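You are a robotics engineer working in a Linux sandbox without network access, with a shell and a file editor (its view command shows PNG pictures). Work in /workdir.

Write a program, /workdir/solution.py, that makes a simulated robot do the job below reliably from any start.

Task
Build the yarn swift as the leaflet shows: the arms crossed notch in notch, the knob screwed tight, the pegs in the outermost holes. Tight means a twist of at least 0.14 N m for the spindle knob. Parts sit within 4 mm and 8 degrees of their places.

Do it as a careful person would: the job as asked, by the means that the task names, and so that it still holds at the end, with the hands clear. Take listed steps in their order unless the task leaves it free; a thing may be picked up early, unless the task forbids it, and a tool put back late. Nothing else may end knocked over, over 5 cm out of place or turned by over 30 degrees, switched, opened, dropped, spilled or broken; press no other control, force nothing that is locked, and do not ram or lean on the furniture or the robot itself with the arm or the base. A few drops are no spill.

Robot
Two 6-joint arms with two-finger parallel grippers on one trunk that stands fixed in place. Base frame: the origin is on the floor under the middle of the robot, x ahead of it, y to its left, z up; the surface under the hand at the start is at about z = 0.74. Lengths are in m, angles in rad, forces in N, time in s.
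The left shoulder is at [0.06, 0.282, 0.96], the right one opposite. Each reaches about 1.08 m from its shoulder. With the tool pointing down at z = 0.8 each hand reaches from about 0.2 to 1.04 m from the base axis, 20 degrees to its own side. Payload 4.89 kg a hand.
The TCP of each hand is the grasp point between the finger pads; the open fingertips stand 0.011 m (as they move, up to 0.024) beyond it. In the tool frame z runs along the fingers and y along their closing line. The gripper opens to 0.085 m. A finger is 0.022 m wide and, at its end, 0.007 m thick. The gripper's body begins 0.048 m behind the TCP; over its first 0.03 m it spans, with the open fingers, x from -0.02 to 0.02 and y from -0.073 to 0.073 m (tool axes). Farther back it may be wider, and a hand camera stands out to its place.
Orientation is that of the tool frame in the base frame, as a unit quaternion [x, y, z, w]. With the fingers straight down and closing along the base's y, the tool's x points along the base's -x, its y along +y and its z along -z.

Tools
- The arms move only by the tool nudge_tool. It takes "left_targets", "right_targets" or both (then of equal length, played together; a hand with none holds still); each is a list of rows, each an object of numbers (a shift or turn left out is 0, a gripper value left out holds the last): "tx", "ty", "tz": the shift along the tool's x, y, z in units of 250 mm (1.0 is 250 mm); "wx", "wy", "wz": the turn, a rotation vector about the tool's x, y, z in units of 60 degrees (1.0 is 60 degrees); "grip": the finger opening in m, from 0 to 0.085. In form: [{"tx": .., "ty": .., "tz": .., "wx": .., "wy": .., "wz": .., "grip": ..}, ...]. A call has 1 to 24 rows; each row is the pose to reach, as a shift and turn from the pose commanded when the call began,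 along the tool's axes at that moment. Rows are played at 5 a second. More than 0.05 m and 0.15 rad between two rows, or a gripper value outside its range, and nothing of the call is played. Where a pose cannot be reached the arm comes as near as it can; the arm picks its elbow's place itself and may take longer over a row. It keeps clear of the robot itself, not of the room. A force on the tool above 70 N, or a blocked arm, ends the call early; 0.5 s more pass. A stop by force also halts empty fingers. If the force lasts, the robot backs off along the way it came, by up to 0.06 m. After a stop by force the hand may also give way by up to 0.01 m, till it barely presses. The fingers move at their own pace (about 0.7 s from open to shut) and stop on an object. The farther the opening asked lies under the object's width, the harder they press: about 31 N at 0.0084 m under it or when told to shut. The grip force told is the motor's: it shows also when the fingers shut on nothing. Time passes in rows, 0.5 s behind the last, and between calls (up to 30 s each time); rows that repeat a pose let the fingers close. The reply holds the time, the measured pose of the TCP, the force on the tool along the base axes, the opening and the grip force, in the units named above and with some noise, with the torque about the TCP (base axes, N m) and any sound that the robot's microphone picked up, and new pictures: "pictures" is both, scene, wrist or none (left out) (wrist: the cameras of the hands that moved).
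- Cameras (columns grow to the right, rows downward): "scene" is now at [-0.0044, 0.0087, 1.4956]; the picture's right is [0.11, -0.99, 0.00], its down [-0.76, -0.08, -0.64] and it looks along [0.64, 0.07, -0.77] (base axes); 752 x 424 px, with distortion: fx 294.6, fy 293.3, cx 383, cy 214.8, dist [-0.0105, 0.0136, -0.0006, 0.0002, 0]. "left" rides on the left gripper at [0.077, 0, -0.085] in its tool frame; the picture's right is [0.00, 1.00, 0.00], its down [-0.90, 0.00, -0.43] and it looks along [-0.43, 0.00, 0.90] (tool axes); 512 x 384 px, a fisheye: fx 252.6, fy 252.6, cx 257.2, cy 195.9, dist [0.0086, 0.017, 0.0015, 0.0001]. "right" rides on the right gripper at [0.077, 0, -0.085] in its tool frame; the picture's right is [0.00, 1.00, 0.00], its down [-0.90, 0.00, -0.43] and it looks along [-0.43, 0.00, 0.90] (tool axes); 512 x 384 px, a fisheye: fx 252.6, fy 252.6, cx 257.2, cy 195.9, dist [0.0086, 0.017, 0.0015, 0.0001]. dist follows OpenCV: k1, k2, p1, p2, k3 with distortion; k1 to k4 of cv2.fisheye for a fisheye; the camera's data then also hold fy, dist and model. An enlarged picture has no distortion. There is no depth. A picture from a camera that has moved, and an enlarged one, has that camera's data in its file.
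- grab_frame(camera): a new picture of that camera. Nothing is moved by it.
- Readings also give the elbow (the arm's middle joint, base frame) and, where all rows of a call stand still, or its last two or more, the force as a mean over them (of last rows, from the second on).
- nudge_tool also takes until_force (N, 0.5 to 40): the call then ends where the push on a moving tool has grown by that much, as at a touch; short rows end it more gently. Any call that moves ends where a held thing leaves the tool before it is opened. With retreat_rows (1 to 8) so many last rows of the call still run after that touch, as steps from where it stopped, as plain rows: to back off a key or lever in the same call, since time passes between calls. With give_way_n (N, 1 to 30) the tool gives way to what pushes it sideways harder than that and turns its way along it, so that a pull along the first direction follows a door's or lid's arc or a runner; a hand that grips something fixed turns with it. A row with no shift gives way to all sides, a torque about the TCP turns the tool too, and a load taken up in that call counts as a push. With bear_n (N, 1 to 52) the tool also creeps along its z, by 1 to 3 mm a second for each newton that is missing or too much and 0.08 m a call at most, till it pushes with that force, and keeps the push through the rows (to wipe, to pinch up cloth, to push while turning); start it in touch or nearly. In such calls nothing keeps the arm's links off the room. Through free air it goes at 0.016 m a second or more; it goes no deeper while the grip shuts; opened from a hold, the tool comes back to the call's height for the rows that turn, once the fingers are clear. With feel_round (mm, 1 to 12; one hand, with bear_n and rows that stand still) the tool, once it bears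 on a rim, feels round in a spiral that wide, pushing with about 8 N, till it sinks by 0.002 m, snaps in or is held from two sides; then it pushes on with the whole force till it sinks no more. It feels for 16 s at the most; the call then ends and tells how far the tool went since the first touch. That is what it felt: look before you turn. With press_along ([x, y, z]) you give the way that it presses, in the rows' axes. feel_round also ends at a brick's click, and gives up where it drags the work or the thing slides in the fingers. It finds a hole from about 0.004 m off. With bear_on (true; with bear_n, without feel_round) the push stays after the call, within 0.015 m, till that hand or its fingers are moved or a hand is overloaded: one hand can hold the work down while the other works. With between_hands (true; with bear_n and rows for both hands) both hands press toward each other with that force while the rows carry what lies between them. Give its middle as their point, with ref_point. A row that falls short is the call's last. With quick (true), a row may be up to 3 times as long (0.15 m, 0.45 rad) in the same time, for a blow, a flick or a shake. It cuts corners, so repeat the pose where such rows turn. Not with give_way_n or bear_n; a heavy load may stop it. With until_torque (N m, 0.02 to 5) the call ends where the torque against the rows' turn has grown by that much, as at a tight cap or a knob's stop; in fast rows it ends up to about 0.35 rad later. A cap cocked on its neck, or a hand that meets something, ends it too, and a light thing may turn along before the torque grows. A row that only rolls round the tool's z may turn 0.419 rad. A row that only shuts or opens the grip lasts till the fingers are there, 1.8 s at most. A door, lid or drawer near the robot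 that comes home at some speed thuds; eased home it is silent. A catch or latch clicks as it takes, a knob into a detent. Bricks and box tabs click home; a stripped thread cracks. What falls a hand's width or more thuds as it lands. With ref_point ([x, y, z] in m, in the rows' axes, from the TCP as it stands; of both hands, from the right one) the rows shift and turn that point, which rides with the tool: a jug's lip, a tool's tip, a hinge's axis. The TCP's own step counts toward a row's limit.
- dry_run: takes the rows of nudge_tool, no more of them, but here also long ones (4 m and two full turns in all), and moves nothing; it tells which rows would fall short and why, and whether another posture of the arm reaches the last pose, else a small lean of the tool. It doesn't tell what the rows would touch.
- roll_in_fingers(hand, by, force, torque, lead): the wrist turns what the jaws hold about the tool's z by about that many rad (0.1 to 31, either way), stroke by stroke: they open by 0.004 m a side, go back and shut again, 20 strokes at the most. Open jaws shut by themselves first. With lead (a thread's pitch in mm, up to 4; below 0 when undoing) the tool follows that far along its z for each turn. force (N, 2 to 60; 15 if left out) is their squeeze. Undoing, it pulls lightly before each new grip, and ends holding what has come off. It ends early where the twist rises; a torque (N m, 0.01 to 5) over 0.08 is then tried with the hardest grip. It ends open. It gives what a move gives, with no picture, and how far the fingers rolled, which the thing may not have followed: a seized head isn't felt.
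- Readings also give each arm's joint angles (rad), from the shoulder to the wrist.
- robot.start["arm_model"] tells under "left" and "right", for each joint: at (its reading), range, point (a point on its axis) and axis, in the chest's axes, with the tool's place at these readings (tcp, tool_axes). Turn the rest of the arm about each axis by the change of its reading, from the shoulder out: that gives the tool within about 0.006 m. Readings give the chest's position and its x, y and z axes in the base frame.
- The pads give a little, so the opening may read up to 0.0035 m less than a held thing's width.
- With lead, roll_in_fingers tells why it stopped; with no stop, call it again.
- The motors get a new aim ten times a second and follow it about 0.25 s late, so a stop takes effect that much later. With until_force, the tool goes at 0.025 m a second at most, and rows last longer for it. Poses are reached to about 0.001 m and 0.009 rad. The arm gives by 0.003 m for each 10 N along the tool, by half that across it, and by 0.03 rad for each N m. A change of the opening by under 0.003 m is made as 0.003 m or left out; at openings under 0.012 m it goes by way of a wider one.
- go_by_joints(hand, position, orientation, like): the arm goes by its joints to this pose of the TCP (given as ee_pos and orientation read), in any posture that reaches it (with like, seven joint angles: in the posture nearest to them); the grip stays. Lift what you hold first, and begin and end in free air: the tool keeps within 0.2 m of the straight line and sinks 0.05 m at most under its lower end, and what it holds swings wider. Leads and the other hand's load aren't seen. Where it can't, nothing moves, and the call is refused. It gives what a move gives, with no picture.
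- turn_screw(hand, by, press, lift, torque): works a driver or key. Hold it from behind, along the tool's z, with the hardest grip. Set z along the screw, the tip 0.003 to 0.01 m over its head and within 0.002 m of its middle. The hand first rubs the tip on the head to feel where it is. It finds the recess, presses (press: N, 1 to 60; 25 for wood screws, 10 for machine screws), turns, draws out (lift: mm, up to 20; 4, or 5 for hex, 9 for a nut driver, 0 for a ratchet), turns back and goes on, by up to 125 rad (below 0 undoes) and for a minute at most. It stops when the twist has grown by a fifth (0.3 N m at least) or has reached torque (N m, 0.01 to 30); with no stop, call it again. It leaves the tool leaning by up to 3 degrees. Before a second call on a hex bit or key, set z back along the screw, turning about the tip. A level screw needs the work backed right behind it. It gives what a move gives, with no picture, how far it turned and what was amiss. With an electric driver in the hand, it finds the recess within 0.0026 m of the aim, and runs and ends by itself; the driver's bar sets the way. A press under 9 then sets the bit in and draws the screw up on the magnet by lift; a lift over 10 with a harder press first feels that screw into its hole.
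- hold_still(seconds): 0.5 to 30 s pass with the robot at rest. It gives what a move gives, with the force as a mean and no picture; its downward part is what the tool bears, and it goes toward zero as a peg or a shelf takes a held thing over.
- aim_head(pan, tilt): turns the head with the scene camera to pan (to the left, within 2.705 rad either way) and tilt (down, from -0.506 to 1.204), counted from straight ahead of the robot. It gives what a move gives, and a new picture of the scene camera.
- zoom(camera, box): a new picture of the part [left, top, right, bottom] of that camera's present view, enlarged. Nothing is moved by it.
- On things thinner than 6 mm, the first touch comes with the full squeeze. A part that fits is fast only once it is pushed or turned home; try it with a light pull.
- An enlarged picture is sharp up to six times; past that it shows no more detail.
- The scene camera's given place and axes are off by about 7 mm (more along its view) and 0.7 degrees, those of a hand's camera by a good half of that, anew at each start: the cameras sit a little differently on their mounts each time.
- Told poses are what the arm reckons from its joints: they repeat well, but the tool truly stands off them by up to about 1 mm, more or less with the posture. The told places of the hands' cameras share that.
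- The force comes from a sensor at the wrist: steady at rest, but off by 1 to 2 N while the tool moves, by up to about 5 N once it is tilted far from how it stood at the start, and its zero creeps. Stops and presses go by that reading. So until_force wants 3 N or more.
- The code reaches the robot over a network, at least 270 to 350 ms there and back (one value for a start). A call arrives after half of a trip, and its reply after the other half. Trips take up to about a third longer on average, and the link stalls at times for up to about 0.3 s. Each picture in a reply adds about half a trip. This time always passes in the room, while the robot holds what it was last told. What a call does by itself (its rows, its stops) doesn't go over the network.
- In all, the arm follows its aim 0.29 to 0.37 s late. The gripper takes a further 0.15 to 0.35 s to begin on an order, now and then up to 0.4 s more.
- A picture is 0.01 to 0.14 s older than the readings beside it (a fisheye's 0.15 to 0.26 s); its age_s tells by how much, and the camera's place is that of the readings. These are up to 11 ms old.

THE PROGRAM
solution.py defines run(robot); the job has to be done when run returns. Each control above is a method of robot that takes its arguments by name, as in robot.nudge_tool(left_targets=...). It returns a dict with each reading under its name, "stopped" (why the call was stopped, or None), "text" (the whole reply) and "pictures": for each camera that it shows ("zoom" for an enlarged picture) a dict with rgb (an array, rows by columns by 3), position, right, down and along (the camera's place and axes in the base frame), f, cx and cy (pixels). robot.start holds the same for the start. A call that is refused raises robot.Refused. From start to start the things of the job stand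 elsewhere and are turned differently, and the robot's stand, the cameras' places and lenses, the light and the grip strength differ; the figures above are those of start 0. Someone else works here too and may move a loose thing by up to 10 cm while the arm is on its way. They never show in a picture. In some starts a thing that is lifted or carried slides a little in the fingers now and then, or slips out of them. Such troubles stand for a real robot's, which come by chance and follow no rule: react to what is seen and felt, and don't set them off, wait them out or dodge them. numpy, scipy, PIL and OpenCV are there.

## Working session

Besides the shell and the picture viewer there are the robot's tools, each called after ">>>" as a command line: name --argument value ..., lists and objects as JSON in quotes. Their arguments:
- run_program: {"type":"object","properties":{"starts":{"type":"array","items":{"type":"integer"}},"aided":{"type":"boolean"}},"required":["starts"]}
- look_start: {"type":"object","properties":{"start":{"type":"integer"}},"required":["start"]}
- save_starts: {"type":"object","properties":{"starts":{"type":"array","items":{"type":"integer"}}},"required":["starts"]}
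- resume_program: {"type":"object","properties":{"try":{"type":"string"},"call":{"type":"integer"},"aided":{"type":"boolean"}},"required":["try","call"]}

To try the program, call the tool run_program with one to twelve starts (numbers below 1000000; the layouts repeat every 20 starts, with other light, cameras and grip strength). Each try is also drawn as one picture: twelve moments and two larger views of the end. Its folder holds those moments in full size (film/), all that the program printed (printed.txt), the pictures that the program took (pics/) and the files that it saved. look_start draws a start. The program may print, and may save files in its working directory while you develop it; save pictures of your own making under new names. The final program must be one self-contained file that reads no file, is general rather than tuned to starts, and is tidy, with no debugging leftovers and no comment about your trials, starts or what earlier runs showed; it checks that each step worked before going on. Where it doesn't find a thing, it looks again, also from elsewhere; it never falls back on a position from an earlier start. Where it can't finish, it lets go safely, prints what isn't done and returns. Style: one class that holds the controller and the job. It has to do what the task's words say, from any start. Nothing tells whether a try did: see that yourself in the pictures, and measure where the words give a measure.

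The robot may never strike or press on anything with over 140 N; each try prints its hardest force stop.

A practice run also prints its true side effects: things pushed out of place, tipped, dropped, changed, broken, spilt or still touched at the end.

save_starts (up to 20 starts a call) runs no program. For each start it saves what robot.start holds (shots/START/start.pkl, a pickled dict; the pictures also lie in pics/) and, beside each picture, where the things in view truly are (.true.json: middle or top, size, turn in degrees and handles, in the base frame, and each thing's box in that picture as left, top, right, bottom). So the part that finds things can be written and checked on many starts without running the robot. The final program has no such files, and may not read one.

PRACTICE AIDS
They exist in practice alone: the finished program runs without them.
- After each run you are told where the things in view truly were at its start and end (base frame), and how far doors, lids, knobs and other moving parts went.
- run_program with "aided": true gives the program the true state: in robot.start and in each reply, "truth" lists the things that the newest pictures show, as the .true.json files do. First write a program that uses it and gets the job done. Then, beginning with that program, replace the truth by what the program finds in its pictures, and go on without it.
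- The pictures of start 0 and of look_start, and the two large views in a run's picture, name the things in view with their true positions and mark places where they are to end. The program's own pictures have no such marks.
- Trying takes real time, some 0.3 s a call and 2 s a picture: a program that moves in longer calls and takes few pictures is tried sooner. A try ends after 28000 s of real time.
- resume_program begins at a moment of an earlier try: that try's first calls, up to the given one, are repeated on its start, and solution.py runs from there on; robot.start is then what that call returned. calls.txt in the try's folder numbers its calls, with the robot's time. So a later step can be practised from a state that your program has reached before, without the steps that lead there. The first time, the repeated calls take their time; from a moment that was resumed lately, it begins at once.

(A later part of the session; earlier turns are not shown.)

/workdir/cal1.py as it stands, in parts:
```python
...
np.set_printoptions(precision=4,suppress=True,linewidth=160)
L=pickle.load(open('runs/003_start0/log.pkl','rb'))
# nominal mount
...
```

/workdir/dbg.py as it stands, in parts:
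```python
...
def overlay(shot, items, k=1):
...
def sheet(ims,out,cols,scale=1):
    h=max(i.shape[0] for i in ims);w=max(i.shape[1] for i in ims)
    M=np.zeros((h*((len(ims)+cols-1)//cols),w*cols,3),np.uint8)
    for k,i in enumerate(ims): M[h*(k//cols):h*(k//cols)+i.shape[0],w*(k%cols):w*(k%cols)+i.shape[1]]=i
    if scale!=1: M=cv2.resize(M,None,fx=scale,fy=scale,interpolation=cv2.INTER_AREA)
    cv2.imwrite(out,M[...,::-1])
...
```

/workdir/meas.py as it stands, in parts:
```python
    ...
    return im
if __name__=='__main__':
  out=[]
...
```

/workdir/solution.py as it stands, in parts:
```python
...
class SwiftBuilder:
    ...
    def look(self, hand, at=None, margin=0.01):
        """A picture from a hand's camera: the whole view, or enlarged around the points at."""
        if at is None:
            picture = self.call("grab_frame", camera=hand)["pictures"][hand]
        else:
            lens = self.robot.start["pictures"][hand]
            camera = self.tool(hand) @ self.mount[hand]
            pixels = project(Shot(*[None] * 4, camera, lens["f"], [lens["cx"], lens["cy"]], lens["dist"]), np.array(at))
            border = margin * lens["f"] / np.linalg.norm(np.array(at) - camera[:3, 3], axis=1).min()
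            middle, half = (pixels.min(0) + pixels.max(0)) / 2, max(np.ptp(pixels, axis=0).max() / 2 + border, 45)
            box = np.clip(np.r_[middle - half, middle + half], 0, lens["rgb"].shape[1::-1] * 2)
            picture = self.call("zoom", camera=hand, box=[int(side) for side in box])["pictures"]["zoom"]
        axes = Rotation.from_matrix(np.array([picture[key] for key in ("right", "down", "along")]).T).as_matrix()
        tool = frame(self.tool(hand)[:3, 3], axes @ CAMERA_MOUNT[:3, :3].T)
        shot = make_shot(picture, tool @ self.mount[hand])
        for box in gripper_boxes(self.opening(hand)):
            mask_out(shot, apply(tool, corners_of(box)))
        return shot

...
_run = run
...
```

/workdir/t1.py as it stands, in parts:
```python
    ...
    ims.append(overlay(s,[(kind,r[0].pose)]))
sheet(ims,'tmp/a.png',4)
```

```bash
cd /workdir; cat > rp.py <<'EOF'
"""replay a recorded run offline and draw the fits:  rp.py RUN [call numbers]"""
import sys, pickle, importlib.util, glob, numpy as np, cv2
from PIL import Image
import dbg
def load(run):
    log=pickle.load(open(run+'/log.pkl','rb'))
    for i,(n,k,r) in enumerate(log):
        if isinstance(r,dict): r['_i']=i
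    return log
def fill(run,i,r):
    for k,p in r['pictures'].items():
        f=glob.glob(f'{run}/pics/{i:03d}_{k}.png')
        if f: p['rgb']=np.array(Image.open(f[0]).convert('RGB'))
    return r
class End(BaseException): pass
class Fake:
    class Refused(Exception): pass
    def __init__(s,run,last=10**9):
        s.run=run; s.log=load(run); s.i=0; s.last=last; s.start=fill(run,0,s.log[0][2])
    def __getattr__(s,name):
        def f(**k):
            s.i+=1
            if s.i>=len(s.log) or s.i>s.last: raise End
            n,kk,r=s.log[s.i]
            if n!=name: print('DIVERGED',s.i,n,name); raise End
            if isinstance(r,str): raise s.Refused(r)
            return fill(s.run,s.i,r)
        return f
def module(path):
    spec=importlib.util.spec_from_file_location('sol',path); m=importlib.util.module_from_spec(spec); spec.loader.exec_module(m); return m
def replay(run,calls,code=None,quiet=True):
    m=module(code or run+'/solution.py'); rob=Fake(run,max(calls)); out=[]
    if quiet: m.note=lambda *a:None
    orig=m.search
    def search(shot,kind,*a,**k):
        r=orig(shot,kind,*a,**k)
        if rob.i in calls: out.append(dict(i=rob.i,shot=shot._replace(free=shot.free.copy()),kind=kind,args=a,found=r))
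        return r
    m.search=search
    try: m._run(rob)
    except End: pass
    return m,out
if __name__=='__main__':
    run=glob.glob('runs/%s*'%sys.argv[1])[0]; calls=set(map(int,sys.argv[2:]))
    m,out=replay(run,calls)
    dbg.outline=m.outline
    ims=[]
    for o in out:
        im=dbg.overlay(o['shot'],[(o['kind'],f.pose) for f in o['found'][:1]]).copy()
        cv2.putText(im,'%d %s %s'%(o['i'],o['kind'],[round(f.support,2) for f in o['found'][:3]]),(5,18),0,.55,(255,255,0),2); ims.append(im)
    dbg.sheet(ims,'tmp/a.png',min(4,len(ims)))
    pickle.dump([dict(o,shot=tuple(o['shot']),found=[tuple(f) for f in o['found']]) for o in out],open('tmp/out.pkl','wb'))
EOF
python3 rp.py 005 18 26 61 78 91 109 120 126; python3 - <<'EOF'
import pickle,numpy as np
np.set_printoptions(precision=2,suppress=True)
L=pickle.load(open('/workdir/runs/005_start0/log.pkl','rb'))
for rng,h in((range(34,42),'left'),(range(69,74),'left'),(range(92,98),'left'),(range(110,116),'right')):
    for i in rng:
        n,k,r=L[i]; row=k[h+'_targets'][-1]
        print(i,len(k[h+'_targets']),np.array([row[a] for a in('tx','ty','tz')])*250,np.array([row[a] for a in('wx','wy','wz')])*1047,np.array(r[h+'_ee_pos'])*1e3,r[h+'_orientation'],r[h+'_joint angles'],r[h+'_gripper_width'],r['time_s'])
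    print()
EOF
```

```text
34 2 [-0.55  0.61 25.67] [-2. -0.  2.] [521.4 422.3 816.6] [-0.001, 1.0, -0.001, 0.0] [-0.3, 0.251, 0.0, 2.244, 2.496, 1.569, -0.3] 0.0523 72.5
35 2 [0.15 0.66 0.37] [-2. -0.  2.] [521.5 423.6 816.1] [-0.001, 1.0, 0.004, 0.0] [-0.298, 0.253, 0.0, 2.244, 2.499, 1.578, -0.297] 0.0523 73.9
36 2 [ 0.25 -0.64 -0.13] [8. 0. 2.] [521.5 423.6 816.2] [0.003, 1.0, -0.001, 0.0] [-0.304, 0.251, 0.0, 2.244, 2.498, 1.569, -0.311] 0.0523 75.2
37 2 [ 0.25 -0.64 -0.03] [-2.  0. -6.] [520.6 422.5 816.1] [-0.001, 1.0, -0.001, 0.0] [-0.302, 0.25, 0.0, 2.248, 2.498, 1.569, -0.3] 0.0523 76.6
38 2 [-0.65  0.46 -0.13] [-2. -0.  2.] [521.6 422.4 816. ] [-0.001, 1.0, -0.001, 0.0] [-0.302, 0.253, 0.0, 2.244, 2.498, 1.569, -0.3] 0.0523 78.0
39 9 [-0.    0.05 26.77] [0. 0. 0.] [521.7 422.5 789.6] [-0.001, 1.0, -0.001, 0.0] [-0.302, 0.318, 0.0, 2.262, 2.581, 1.569, -0.3] 0.0523 80.9
40 2 [0. 0. 0.] [0. 0. 0.] [521.6 422.5 789.7] [-0.001, 1.0, -0.001, 0.0] [-0.302, 0.318, 0.0, 2.262, 2.58, 1.569, -0.3] 0.0391 83.5
41 6 [   0.     -0.25 -124.15] [-0. -0. -0.] [521.7 422.6 903.9] [-0.001, 1.0, -0.001, -0.001] [-0.3, 0.072, 0.0, 2.15, 2.22, 1.571, -0.298] 0.0187 85.3

69 2 [ 0.4   3.06 26.41] [ -0.08   2.83 -54.07] [461.   50.9 798.5] [0.687, 0.727, 0.003, -0.003] [0.497, 0.442, 0.0, 2.014, 2.452, 1.576, -1.018] 0.0384 144.0
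70 2 [0.2  0.57 0.42] [ 0.24 -8.48 -0.35] [462.2  50.8 797.7] [0.687, 0.727, -0.001, 0.001] [0.494, 0.442, 0.0, 2.018, 2.463, 1.569, -1.021] 0.0384 145.4
71 2 [ 0.37 -0.62 -0.39] [-0.08  2.83 -0.35] [462.   52.1 798.7] [0.687, 0.727, -0.001, 0.001] [0.492, 0.44, 0.0, 2.019, 2.461, 1.569, -1.023] 0.0384 146.8
72 2 [-0.93 -0.49  0.62] [-0.08  2.83 -0.35] [461.   50.8 797.8] [0.687, 0.727, -0.001, 0.001] [0.494, 0.442, 0.0, 2.021, 2.463, 1.569, -1.021] 0.0384 148.2
73 2 [ 0.3   0.58 -0.29] [-0.08  2.83 -0.35] [462.   51.1 797.6] [0.687, 0.726, 0.002, -0.003] [0.497, 0.445, 0.0, 2.012, 2.454, 1.576, -1.019] 0.0384 149.5

92 3 [  0.36 -29.88  16.64] [-4.78  1.93 -7.36] [695.1  89.2 882.8] [-0.001, 1.0, 0.004, 0.002] [0.295, 0.639, 0.0, 1.4, 2.042, 1.581, 0.297] 0.0259 188.8
93 2 [-0.4  -0.09  0.44] [ 3.23 -0.1   2.62] [695.1  89.2 882.4] [-0.001, 1.0, 0.004, 0.002] [0.295, 0.639, 0.0, 1.4, 2.042, 1.581, 0.297] 0.0259 190.2
94 2 [-0.4  -0.08  0.04] [ 3.23 -0.1   2.62] [696.1  89.  881.8] [-0.001, 1.0, 0.0, 0.0] [0.291, 0.642, 0.0, 1.396, 2.037, 1.569, 0.293] 0.0259 191.6
95 2 [ 0.6   0.12 -0.56] [-4.76 -4.09  2.62] [695.   88.9 882.7] [0.004, 1.0, 0.0, 0.004] [0.293, 0.635, 0.0, 1.407, 2.051, 1.574, 0.286] 0.0259 193.0
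96 2 [-0.5   0.22  0.35] [-4.78  3.93 -7.36] [696.2  89.1 882.6] [-0.001, 1.0, 0.005, 0.0] [0.295, 0.642, 0.0, 1.393, 2.033, 1.58, 0.295] 0.0259 194.3
97 18 [ 0.   -0.45 45.  ] [0. 0. 0.] [696.3  88.9 837.5] [-0.001, 1.0, 0.005, 0.0] [0.295, 0.695, 0.0, 1.431, 2.124, 1.58, 0.295] 0.0259 199.3

110 2 [14.21  0.02 17.43] [ 0.78 10.71  2.04] [659.9  88.  882.3] [-0.002, 1.0, 0.004, -0.004] [0.527, 0.801, 0.0, 1.108, 1.908, 1.56, 0.525] 0.0281 228.4
111 2 [ 0.01 -0.37  0.33] [0.77 2.7  4.01] [660.   87.1 881.3] [0.003, 1.0, 0.004, -0.004] [0.527, 0.801, 0.0, 1.114, 1.911, 1.559, 0.532] 0.0281 229.8
112 2 [ 0.12  0.54 -0.66] [ 0.83  2.74 -5.98] [660.1  88.1 882.2] [-0.002, 1.0, -0.001, -0.009] [0.529, 0.81, 0.0, 1.093, 1.887, 1.564, 0.527] 0.0281 231.2
113 2 [ 0.21 -0.46  0.24] [-9.23 -7.3   3.92] [659.9  87.  882.3] [0.004, 1.0, 0.005, -0.003] [0.527, 0.799, 0.0, 1.114, 1.911, 1.559, 0.532] 0.0281 232.6
114 2 [0.01 0.63 0.34] [ 2.84  4.75 -7.97] [659.9  88.2 882.2] [-0.002, 1.0, 0.004, -0.004] [0.527, 0.801, 0.0, 1.11, 1.909, 1.559, 0.525] 0.0281 234.0
115 18 [-0.22 -0.22 27.  ] [0. 0. 0.] [659.6  88.  855.2] [-0.002, 1.0, 0.004, -0.003] [0.529, 0.826, 0.0, 1.14, 1.963, 1.559, 0.525] 0.0281 238.5
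Traceback (most recent call last):
  File "/workdir/rp.py", line 45, in <module>
    m,out=replay(run,calls)
          ~~~~~~^^^^^^^^^^^
  File "/workdir/rp.py", line 40, in replay
    try: m._run(rob)
         ~~~~~~^^^^^
  File "/workdir/runs/005_start0/solution.py", line 535, in run
    SwiftBuilder(robot).build()
    ~~~~~~~~~~~~~~~~~~~~~~~~~^^
  File "/workdir/runs/005_start0/solution.py", line 506, in build
    self.calibrate("right", self.centre)
    ~~~~~~~~~~~~~~^^^^^^^^^^^^^^^^^^^^^^
  File "/workdir/runs/005_start0/solution.py", line 416, in calibrate
    shot = self.look(hand, np.vstack([rim, foot + marks[1]]), 0.01 if seen else 0.025)
  File "/workdir/runs/005_start0/solution.py", line 401, in look
    shot = make_shot(picture, tool @ self.mount[hand])
  File "/workdir/runs/005_start0/solution.py", line 523, in make_shot
    rgb = picture["rgb"]
          ~~~~~~~^^^^^^^
KeyError: 'rgb'
```

View /workdir/tmp/a.png

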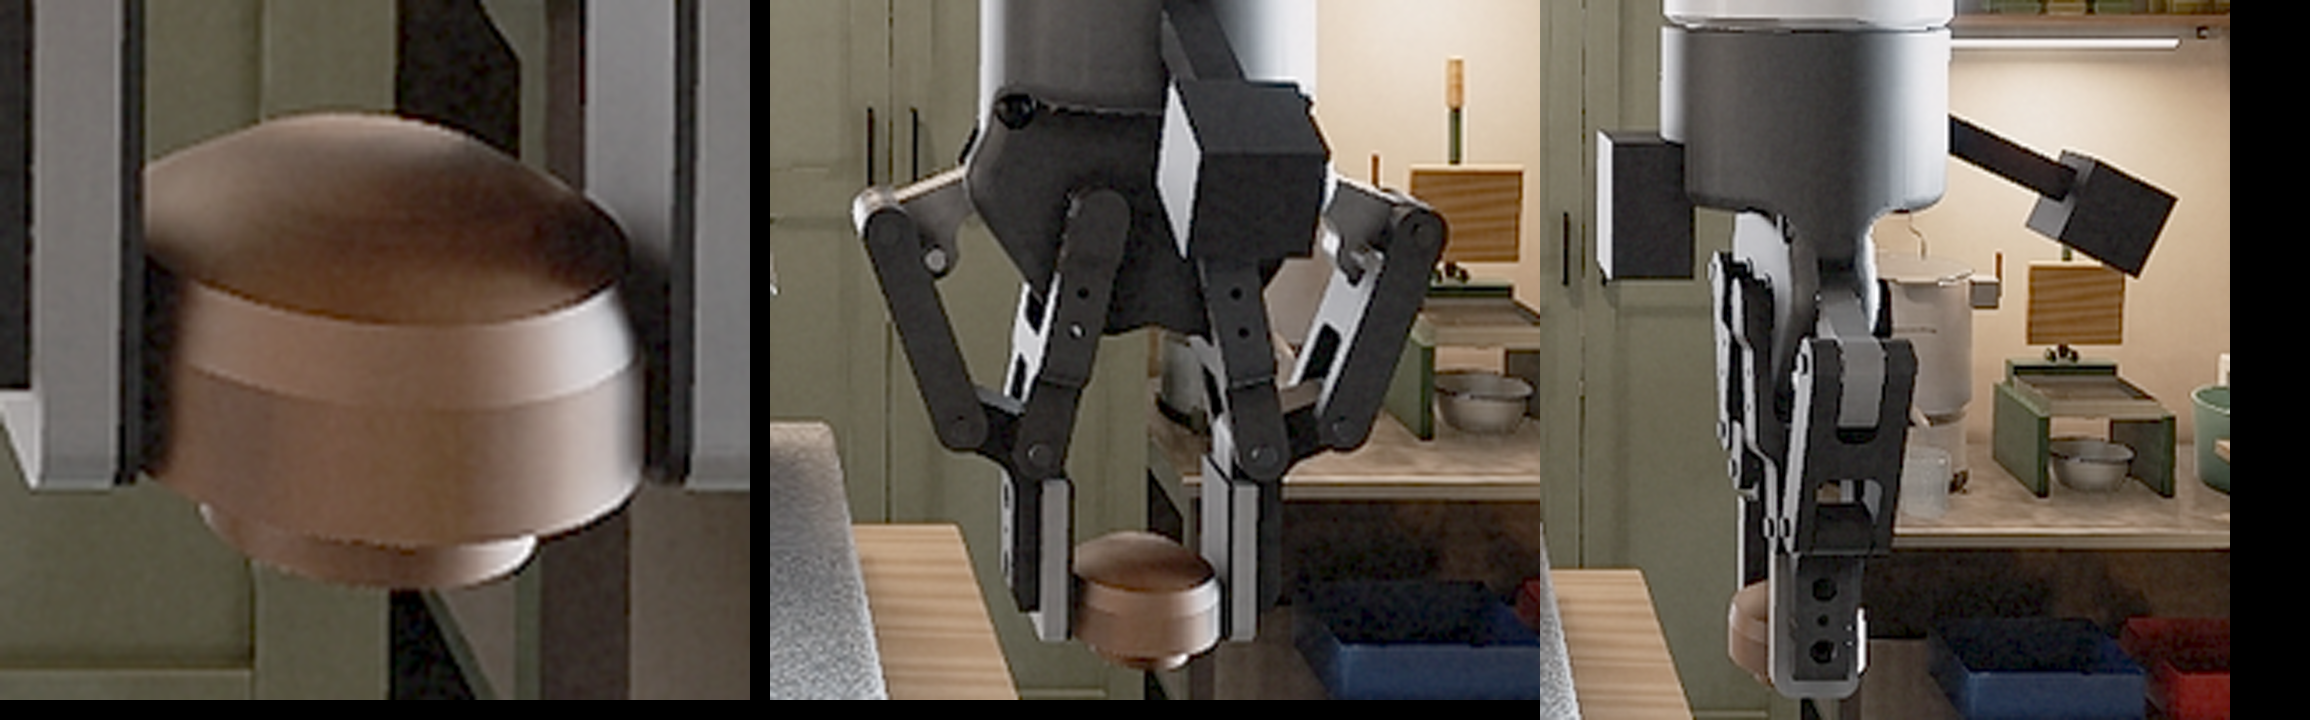

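```bash
cd /workdir; ls runs/005_start0/pics | grep png | head -12; head -8 runs/005_start0/calls.txt | cut -c1-150; python3 - <<'EOF'
s=open('/workdir/rp.py').read()
s=s.replace("""    for i,(n,k,r) in enumerate(log):
        if isinstance(r,dict): r['_i']=i
""","""    ids=sorted({f.split('/')[-1].split('_')[0] for f in glob.glob(run+'/pics/*.png')},key=int); j=0
    for i,(n,k,r) in enumerate(log):
        if isinstance(r,dict) and r['pictures']: r['_id']=ids[j] if j<len(ids) else None; j+=1
""").replace("{i:03d}_{k}.png'","{r[\"_id\"]}_{k}.png'")
open('/workdir/rp.py','w').write(s)
EOF
python3 rp.py 005 18 26 61 78 91 109 120 126
```

```text
000_left.png
000_right.png
000_scene.png
004_zoom.png
006_zoom.png
009_zoom.png
011_zoom.png
014_zoom.png
017_zoom.png
019_zoom.png
024_zoom.png
026_zoom.png
1 2.5 s nudge_tool
2 6.1 s nudge_tool
3 6.4 s zoom
4 9.0 s nudge_tool
5 9.3 s zoom
6 12.6 s nudge_tool
7 12.8 s zoom
8 17.5 s nudge_tool
```

View /workdir/tmp/a.png

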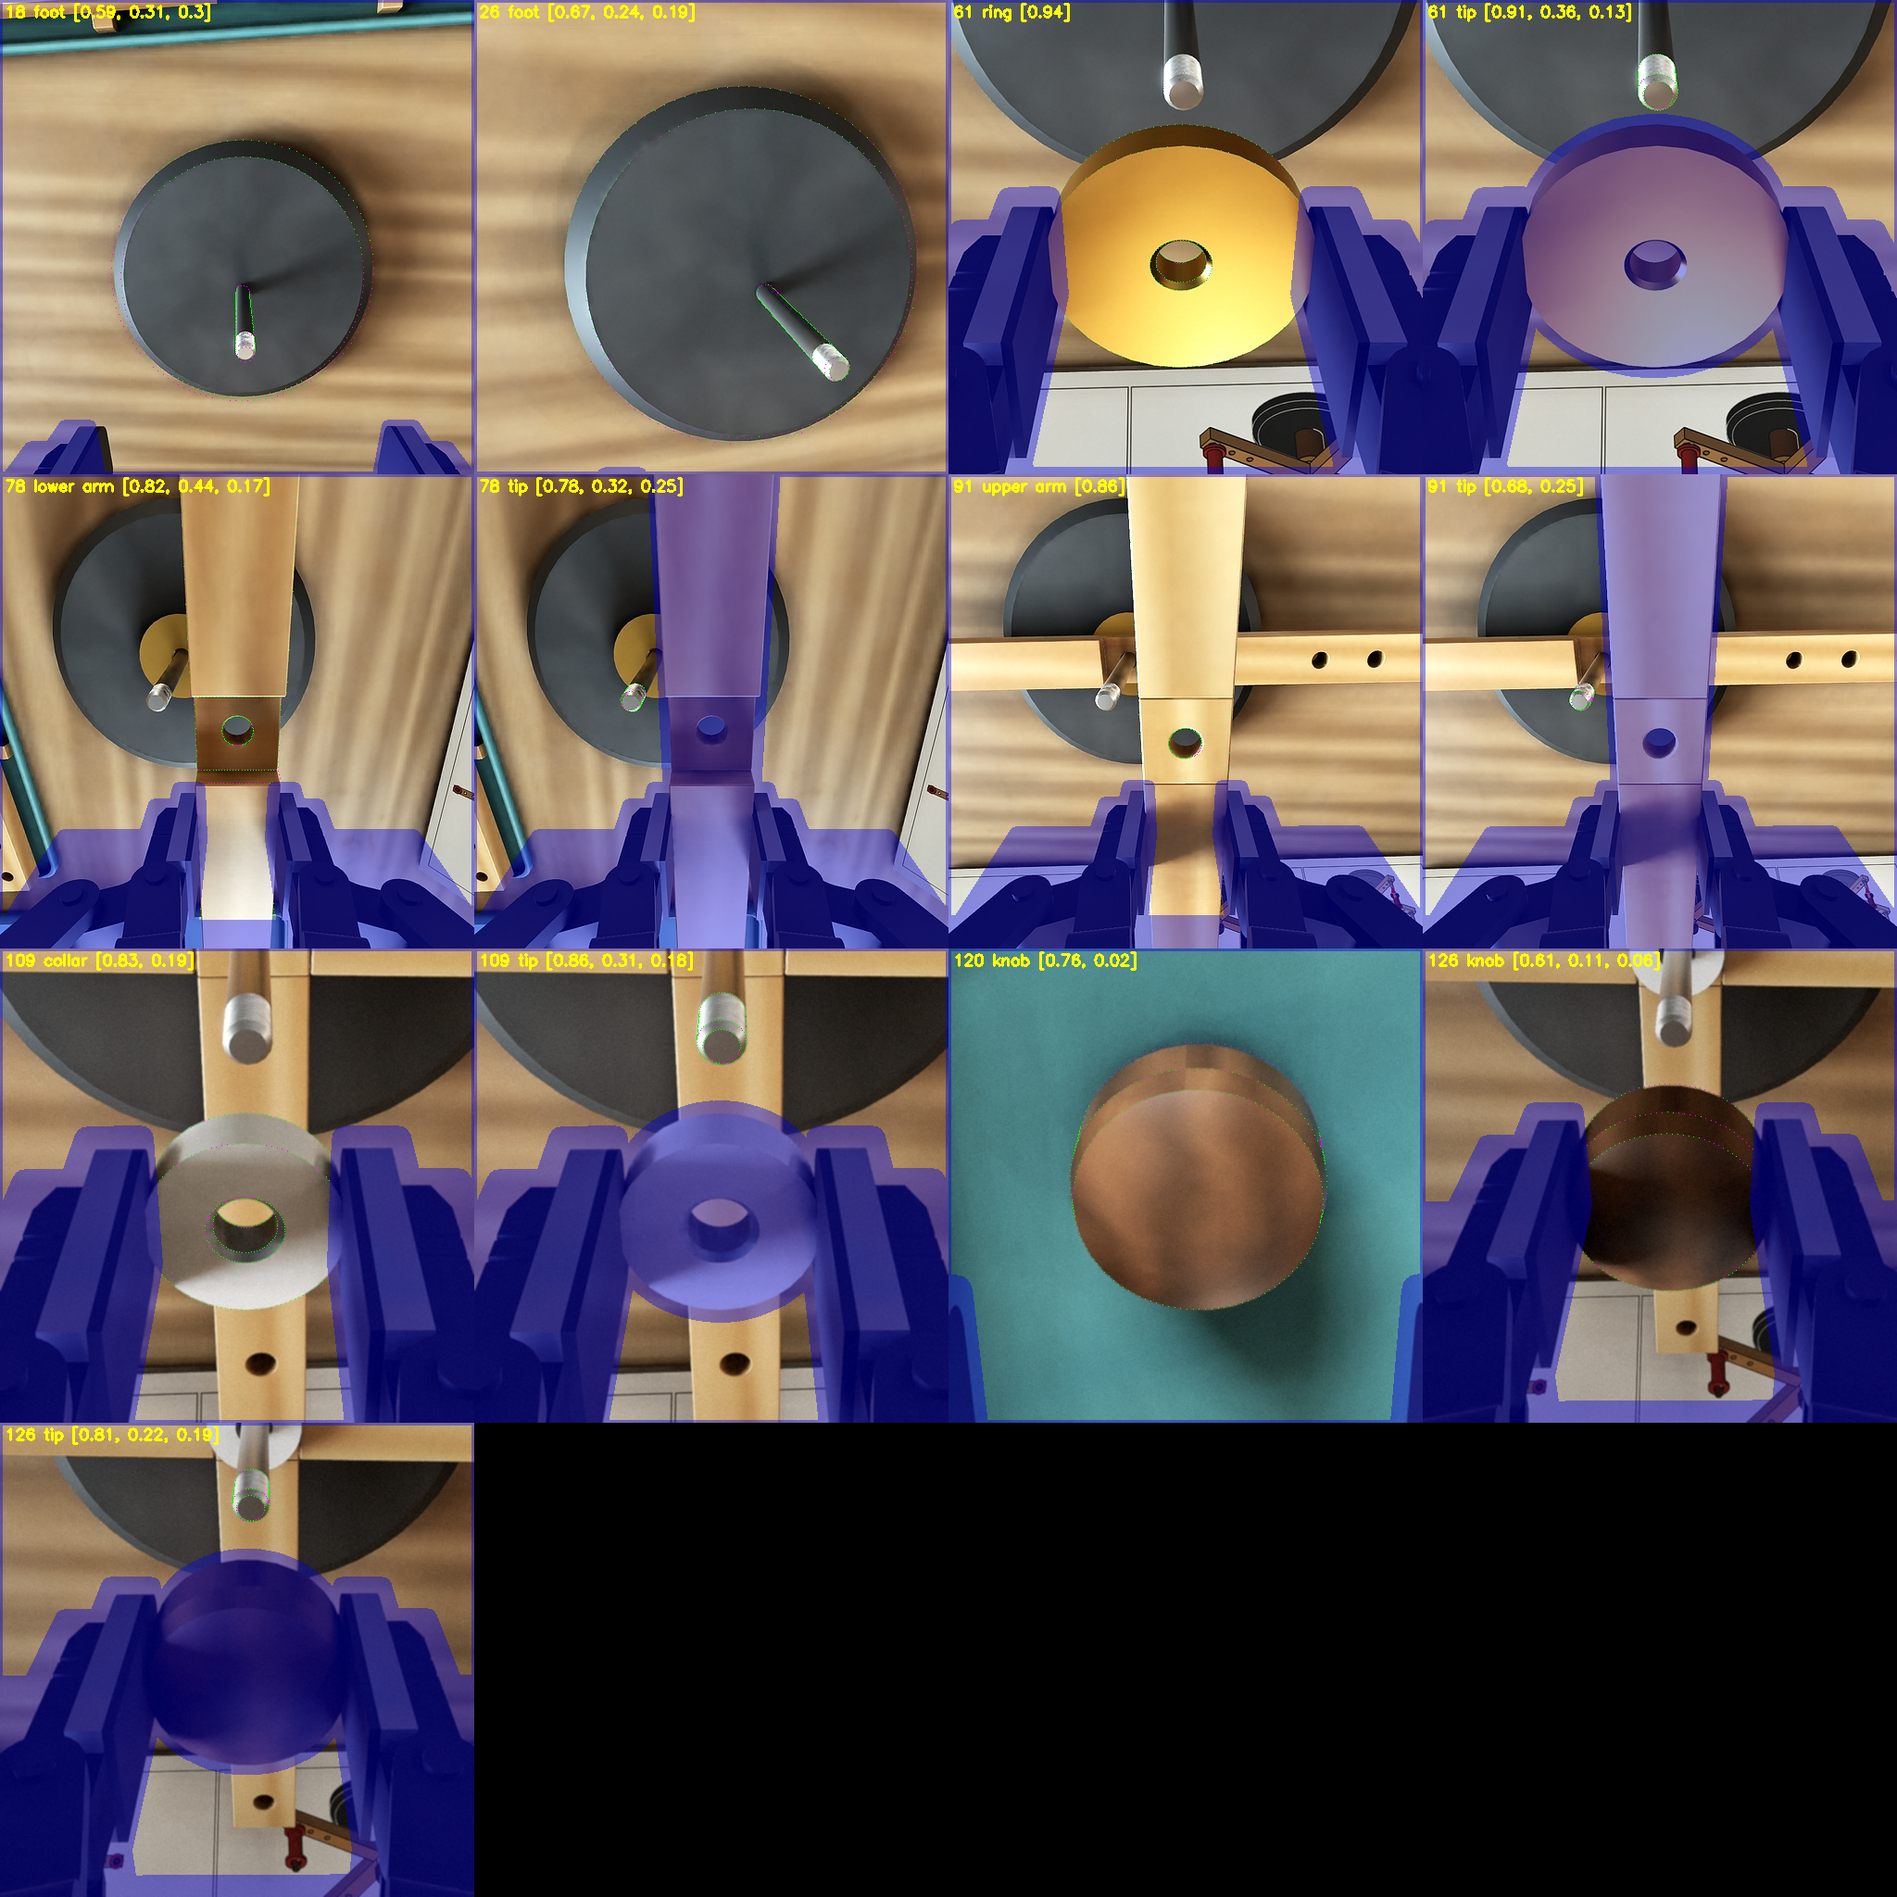

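```bash
cd /workdir; ls -la; wc -l *.py; cat vis.py
```

```text
total 136
drwxr-xr-x  8 agent agent  4096 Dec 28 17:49 .
drwxr-xr-x 22 root  root   4096 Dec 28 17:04 ..
drwxr-xr-x  2 agent agent  4096 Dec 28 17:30 __pycache__
-rw-r--r--  1 agent agent   218 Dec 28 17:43 build.py
-rw-r--r--  1 agent agent  1349 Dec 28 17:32 cal1.py
-rw-r--r--  1 agent agent  2425 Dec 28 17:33 cal2.py
-rw-r--r--  1 agent agent 14106 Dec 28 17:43 ctl.py
-rw-r--r--  1 agent agent  1329 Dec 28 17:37 dbg.py
-rw-r--r--  1 agent agent  3269 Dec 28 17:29 devlib.py
-rw-r--r--  1 agent agent  3021 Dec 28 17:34 meas.py
-rw-r--r--  1 agent agent   958 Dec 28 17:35 meas2.py
-rw-r--r--  1 agent agent   528 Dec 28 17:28 mont.py
drwxr-xr-x  2 agent agent  4096 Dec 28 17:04 pics
-rw-r--r--  1 agent agent  2397 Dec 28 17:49 rp.py
drwxr-xr-x  6 agent agent  4096 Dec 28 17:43 runs
-rw-r--r--  1 agent agent  1767 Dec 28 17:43 shim.py
drwxr-xr-x 22 agent agent  4096 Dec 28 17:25 shots
-rw-r--r--  1 agent agent 28546 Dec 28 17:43 solution.py
drwxr-xr-x  3 agent agent  4096 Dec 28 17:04 start0
-rw-r--r--  1 agent agent   757 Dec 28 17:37 t1.py
drwxr-xr-x  2 agent agent  4096 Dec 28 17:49 tmp
-rw-r--r--  1 agent agent 12720 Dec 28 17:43 vis.py
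    5 build.py
   26 cal1.py
   40 cal2.py
  285 ctl.py
   21 dbg.py
   58 devlib.py
   40 meas.py
   16 meas2.py
   12 mont.py
   53 rp.py
   41 shim.py
  576 solution.py
   10 t1.py
  252 vis.py
 1435 total
from collections import namedtuple
from functools import lru_cache

import cv2
import numpy as np
from scipy.optimize import least_squares
from scipy.spatial.transform import Rotation

MM = 0.001
UP = np.array([0.0, 0.0, 1.0])

# Half sections of the turned parts: (radius, height) in mm.
SECTIONS = {
    "foot": [(0, 0), (80, 0), (80, 14), (72, 22), (4, 22), (4, 101), (4, 112.5), (3, 114), (0, 114)],
    "tip": [(0, -13), (4, -13), (4, -1.5), (3, 0), (0, 0)],
    "column": [(6.5, 0), (20, 0), (20, 45), (6.5, 45), (4.5, 43), (4.5, 2)],
    "ring": [(5.5, 0), (24, 0), (24, 8), (5.5, 8), (4.5, 7), (4.5, 1)],
    "collar": [(5.5, 0), (14, 0), (14, 8), (5.5, 8), (4.5, 7), (4.5, 1)],
    "knob": [(5.5, 0), (12, 0), (12, 5), (18, 5), (18, 15), (17, 20), (0, 24), (0, 16), (4, 16), (4, 1.5)],
    "peg": [(0, 0), (3, 0), (4, 1.5), (4, 18), (10, 18), (10, 23), (6, 23), (6, 86), (4, 88), (0, 88)],
    "roller": [(8, 0), (16, 0), (16, 5), (10.3, 5), (10.3, 49), (16, 49), (16, 54), (8, 54), (6.5, 52.5), (6.5, 1.5)],
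}
ARM_HALF_LENGTH, ARM_HALF_WIDTH, ARM_HEIGHT, NOTCH_HALF = 0.18, 0.013, 0.018, 0.0134
ARM_HOLES = np.array([-0.165, -0.135, -0.105, 0.105, 0.135, 0.165])

Shot = namedtuple("Shot", "rgb tensor field free camera focal centre bend")
Sighting = namedtuple("Sighting", "pose support")


def frame(position=(0, 0, 0), rotation=np.eye(3)):
    pose = np.eye(4)
    pose[:3, :3], pose[:3, 3] = rotation, position
    return pose


def turn(vector):
    return Rotation.from_rotvec(vector).as_matrix()


def apply(pose, points):
    return np.asarray(points) @ pose[:3, :3].T + pose[:3, 3]


def unit(vectors):
    return vectors / np.maximum(np.linalg.norm(vectors, axis=-1, keepdims=True), 1e-12)


def stepped(pose, step):
    """The pose shifted by step[:3] and turned about its own origin by step[3:], in base axes."""
    return frame(pose[:3, 3] + step[:3], turn(step[3:]) @ pose[:3, :3])


def project(shot, points):
    local = (points - shot.camera[:3, 3]) @ shot.camera[:3, :3]
    if shot.bend is None:
        scale = 1 / np.maximum(local[..., 2], 1e-3)
    else:
        radius = np.maximum(np.hypot(local[..., 0], local[..., 1]), 1e-9)
        angle = np.arctan2(radius, local[..., 2])
        scale = angle * np.polyval([*shot.bend[::-1], 1], angle ** 2) / radius
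    return local[..., :2] * scale[..., None] * shot.focal + shot.centre


def sample(image, pixels, mode=cv2.INTER_LINEAR):
    """Values of an image at pixel positions of shape (rows, columns, 2); zero outside."""
    return cv2.remap(image, np.ascontiguousarray(pixels, np.float32), None, mode)


def edge_maps(rgb):
    """The colour structure tensor, and the edge direction (doubled angle) weighted by its clarity."""
    lab = cv2.GaussianBlur(cv2.cvtColor(rgb.astype(np.float32) / 255, cv2.COLOR_RGB2Lab), (0, 0), 0.9)
    across, along = (cv2.Scharr(lab, -1, *order, scale=1 / 32) for order in ((1, 0), (0, 1)))
    tensor = np.dstack([(across ** 2).sum(2), (across * along).sum(2), (along ** 2).sum(2)])
    energy = tensor[..., 0] + tensor[..., 2]
    floor = 3 * np.percentile(energy, 40) + 0.5
    field = np.dstack([tensor[..., 0] - tensor[..., 2], 2 * tensor[..., 1]]) / (energy + floor)[..., None]
    return tensor, field.astype(np.float32)


def shrunk(shot, factor):
    rgb = cv2.resize(shot.rgb, None, fx=1 / factor, fy=1 / factor, interpolation=cv2.INTER_AREA)
    free = cv2.resize(shot.free, rgb.shape[1::-1], interpolation=cv2.INTER_NEAREST)
    return Shot(rgb, *edge_maps(rgb), free, shot.camera, shot.focal / factor,
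                (shot.centre + 0.5) / factor - 0.5, shot.bend)


@lru_cache(None)
def section_mask(kind):
    """The inside of a turned part in tenths of a millimetre, a little shrunk so that grazing rays pass."""
    corners = np.round(np.array(SECTIONS[kind]) * 10 + [0, 300]).astype(np.int32)
    mask = np.zeros(corners.max(0)[::-1] + 10, np.uint8)
    cv2.fillPoly(mask, [corners], 1)
    return cv2.erode(mask, np.ones((5, 5), np.uint8))


def inside(kind, points):
    if kind in SECTIONS:
        place = np.stack([np.hypot(points[..., 0], points[..., 1]), points[..., 2] + 0.03], -1) * 1e4
        return sample(section_mask(kind), place, cv2.INTER_NEAREST) > 0
    x, y, z = np.moveaxis(np.abs(points - [0, 0, ARM_HEIGHT / 2]), -1, 0) + 0.2 * MM
    toward_notch = (points[..., 2] - ARM_HEIGHT / 2) * (1 if kind == "lower arm" else -1)
    notch = (x < NOTCH_HALF + 0.4 * MM) & (toward_notch > -0.2 * MM)
    return (x < ARM_HALF_LENGTH) & (y < ARM_HALF_WIDTH) & (z < ARM_HEIGHT / 2) & ~notch


def circle(radius, centre, spacing):
    angles = np.linspace(0, 2 * np.pi, int(np.clip(2 * np.pi * radius / spacing, 12, 120)), endpoint=False)
    outward = np.c_[np.cos(angles), np.sin(angles), 0 * angles]
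    return centre + radius * outward, np.cross(UP, outward)


def line(start, end, spacing):
    start, end = np.array(start, float), np.array(end, float)
    count = int(np.clip(np.linalg.norm(end - start) / spacing, 1, 60))
    share = (np.arange(count)[:, None] + 0.5) / count
    return start + share * (end - start), np.tile(unit(end - start), (count, 1))


def turned_edges(kind, eye, spacing):
    corners = np.array(SECTIONS[kind]) * MM
    for (r0, z0), (r1, z1) in zip(corners, np.roll(corners, -1, 0)):
        if r0 > 0:
            yield circle(r0, [0, 0, z0], spacing)
        if z1 > z0:
            cosine = (r0 + (r1 - r0) / (z1 - z0) * (eye[2] - z0)) / max(np.hypot(*eye[:2]), 1e-6)
            for side in (-1, 1) if abs(cosine) < 1 else ():
                angle = np.arctan2(eye[1], eye[0]) + side * np.arccos(cosine)
                outward = np.array([np.cos(angle), np.sin(angle), 0])
                yield line(r0 * outward + z0 * UP, r1 * outward + z1 * UP, spacing)


def arm_edges(kind, spacing):
    flat, notched = (0, ARM_HEIGHT) if kind == "lower arm" else (ARM_HEIGHT, 0)
    half = [(ARM_HALF_LENGTH, flat), (ARM_HALF_LENGTH, notched), (NOTCH_HALF, notched), (NOTCH_HALF, ARM_HEIGHT / 2)]
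    side = half + [(-x, z) for x, z in half[::-1]]
    for (x0, z0), (x1, z1) in zip(side, side[1:] + side[:1]):
        yield line((x0, -ARM_HALF_WIDTH, z0), (x0, ARM_HALF_WIDTH, z0), spacing)
        for y in (-ARM_HALF_WIDTH, ARM_HALF_WIDTH):
            yield line((x0, y, z0), (x1, y, z1), 2 * spacing)
    for x in ARM_HOLES:
        yield circle(4.3 * MM, [x, 0, ARM_HEIGHT], spacing / 2)
    yield circle(4.8 * MM, [0, 0, ARM_HEIGHT / 2 if kind == "lower arm" else ARM_HEIGHT], spacing / 2)


def outline(shot, kind, pose, gap=3.0):
    """Points about gap pixels apart on the part's edges that face the camera, and their tangents (base frame)."""
    eye = apply(np.linalg.inv(pose), shot.camera[:3, 3])
    spacing = gap * np.linalg.norm(eye) / shot.focal[0]
    pieces = turned_edges(kind, eye, spacing) if kind in SECTIONS else arm_edges(kind, spacing)
    points, tangents = (np.vstack(part) for part in zip(*pieces))
    march = np.geomspace(0.6 * MM, 0.11, 48)
    seen = ~inside(kind, points[:, None] + march[:, None] * unit(eye - points)[:, None]).any(1)
    return apply(pose, points[seen]), tangents[seen] @ pose[:3, :3].T


def image_edges(shot, points, tangents):
    """Pixels and unit normals of edge points, and which of them lie in the usable part of the picture."""
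    pixels = project(shot, points)
    along = unit(project(shot, points + 1e-4 * tangents) - pixels)
    usable = sample(shot.free, pixels[None], cv2.INTER_NEAREST)[0] > 0
    return pixels, np.c_[-along[:, 1], along[:, 0]], usable


def doubled(normals):
    return np.c_[normals[:, 0] ** 2 - normals[:, 1] ** 2, 2 * normals[:, 0] * normals[:, 1]]


def nearest_edges(shot, pixels, normals, window):
    """For each point the offset along its normal to the likeliest edge, and how clear that edge is."""
    offsets = np.arange(-window - 1, window + 1.1, 0.5)
    places = pixels[:, None] + offsets[:, None] * normals[:, None]
    weights = np.c_[normals[:, 0] ** 2, 2 * normals[:, 0] * normals[:, 1], normals[:, 1] ** 2]
    strength = np.sqrt(np.maximum((sample(shot.tensor, places, cv2.INTER_CUBIC) * weights[:, None]).sum(2), 0))
    clarity = (sample(shot.field, places) * doubled(normals)[:, None]).sum(2)[:, 1:-1]
    before, here, after = strength[:, :-2], strength[:, 1:-1], strength[:, 2:]
    clarity = np.where((here > before) & (here >= after), np.maximum(clarity, 0), 0)
    best = np.arange(len(pixels)), (clarity * here ** 0.3 * np.exp(-0.5 * (offsets[1:-1] / window) ** 2)).argmax(1)
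    shift = 0.25 * (after[best] - before[best]) / np.maximum(2 * here[best] - before[best] - after[best], 1e-6)
    return offsets[1:-1][best[1]] + np.clip(shift, -0.25, 0.25), clarity[best]


def match(shot, kind, pose, window):
    """Model points, the picture's edge pixels that belong to them, their normals and their clarity."""
    points, tangents = outline(shot, kind, pose)
    pixels, normals, usable = image_edges(shot, points, tangents)
    if usable.sum() < 12:
        return None
    offsets, clarity = nearest_edges(shot, pixels[usable], normals[usable], window)
    return points[usable], pixels[usable] + offsets[:, None] * normals[usable], normals[usable], clarity


def fit(shot, kind, prior, spread, start=None, windows=(5, 3, 2, 1.5)):
    """Refines a pose on the edges; spread says how far each of its six values may lie from the prior."""
    step = np.zeros(6) if start is None else np.array(start, float)
    for window in windows:
        pose = stepped(prior, step)
        found = match(shot, kind, pose, window)
        if found is None:
            return Sighting(pose, 0.0)
        points, targets, normals, clarity = found
        pixels = project(shot, points)
        misses = ((targets - pixels) * normals).sum(1)
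        pull = np.stack([((project(shot, points + 1e-5 * axis) - pixels) * normals).sum(1) * 1e5
                         for axis in np.eye(3)], 1)
        slopes = np.c_[pull, np.cross(points - pose[:3, 3], pull)]
        stiffness = np.diag(1 / np.maximum(spread, 1e-6) ** 2)
        change = np.zeros(6)
        for scale in (window, window / 2, window / 3, window / 4):
            weights = clarity / (1 + ((misses - slopes @ change) / scale) ** 2) ** 2 * min(1, 60 / len(points))
            change = np.linalg.solve((slopes.T * weights) @ slopes + stiffness,
                                     (slopes.T * weights) @ misses - stiffness @ step)
        step += change
    support = np.mean((np.abs(misses - slopes @ change) < 1.0) & (clarity > 0.4))
    return Sighting(stepped(prior, step), float(support))


def scan(shot, kind, pose, shifts):
    """How well the part's edges lie on the picture's for each shift of the pose."""
    points, tangents = outline(shot, kind, pose, gap=4.0)
    _, normals, _ = image_edges(shot, points, tangents)
    keep = np.unique(np.linspace(0, len(points) - 1, 140).astype(int))
    pixels = project(shot, points[keep] + shifts[:, None])
    usable = sample(shot.free, pixels, cv2.INTER_NEAREST) > 0
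    response = (sample(shot.field, pixels) * doubled(normals[keep])).sum(2)
    return (response * usable).sum(1) / np.maximum(usable.sum(1), 0.3 * len(keep))


def search(shot, kind, prior, radius, spread, count=3):
    """The best fitting poses within radius of the prior, sideways; the best comes first."""
    pixel = np.linalg.norm(prior[:3, 3] - shot.camera[:3, 3]) / shot.focal[0]
    factor = int(np.clip(round(0.6 * MM / pixel), 1, 6))
    coarse = shrunk(shot, factor) if factor > 1 else shot
    pitch = 1.5 * pixel * factor
    steps = np.arange(-int(radius / pitch), int(radius / pitch) + 1) * pitch
    scores = np.zeros((len(steps), len(steps)), np.float32)
    cells = np.array_split(np.arange(len(steps)), int(np.ceil(2 * radius / 0.05)))
    for rows in cells:
        for columns in cells:
            shifts = np.stack(np.meshgrid(steps[rows], steps[columns], [0], indexing="ij"), -1).reshape(-1, 3)
            middle = shifts.mean(0)
            scores[np.ix_(rows, columns)] = scan(coarse, kind, frame(middle) @ prior,
                                                 shifts - middle).reshape(len(rows), -1)
    peaks = np.argwhere(scores == cv2.dilate(scores, np.ones((7, 7), np.uint8)))
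    found = []
    for row, column in sorted(peaks, key=lambda peak: -scores[tuple(peak)])[:count]:
        seen = fit(coarse, kind, prior, spread, [steps[row], steps[column], 0, 0, 0, 0], (3, 2, 1.5))
        if factor > 1:
            step = np.r_[seen.pose[:3, 3] - prior[:3, 3],
                         Rotation.from_matrix(seen.pose[:3, :3] @ prior[:3, :3].T).as_rotvec()]
            seen = fit(shot, kind, prior, spread, step, (factor + 1, 3, 2, 1.5))
        found.append(seen)
    return sorted(found, key=lambda seen: -seen.support)
```

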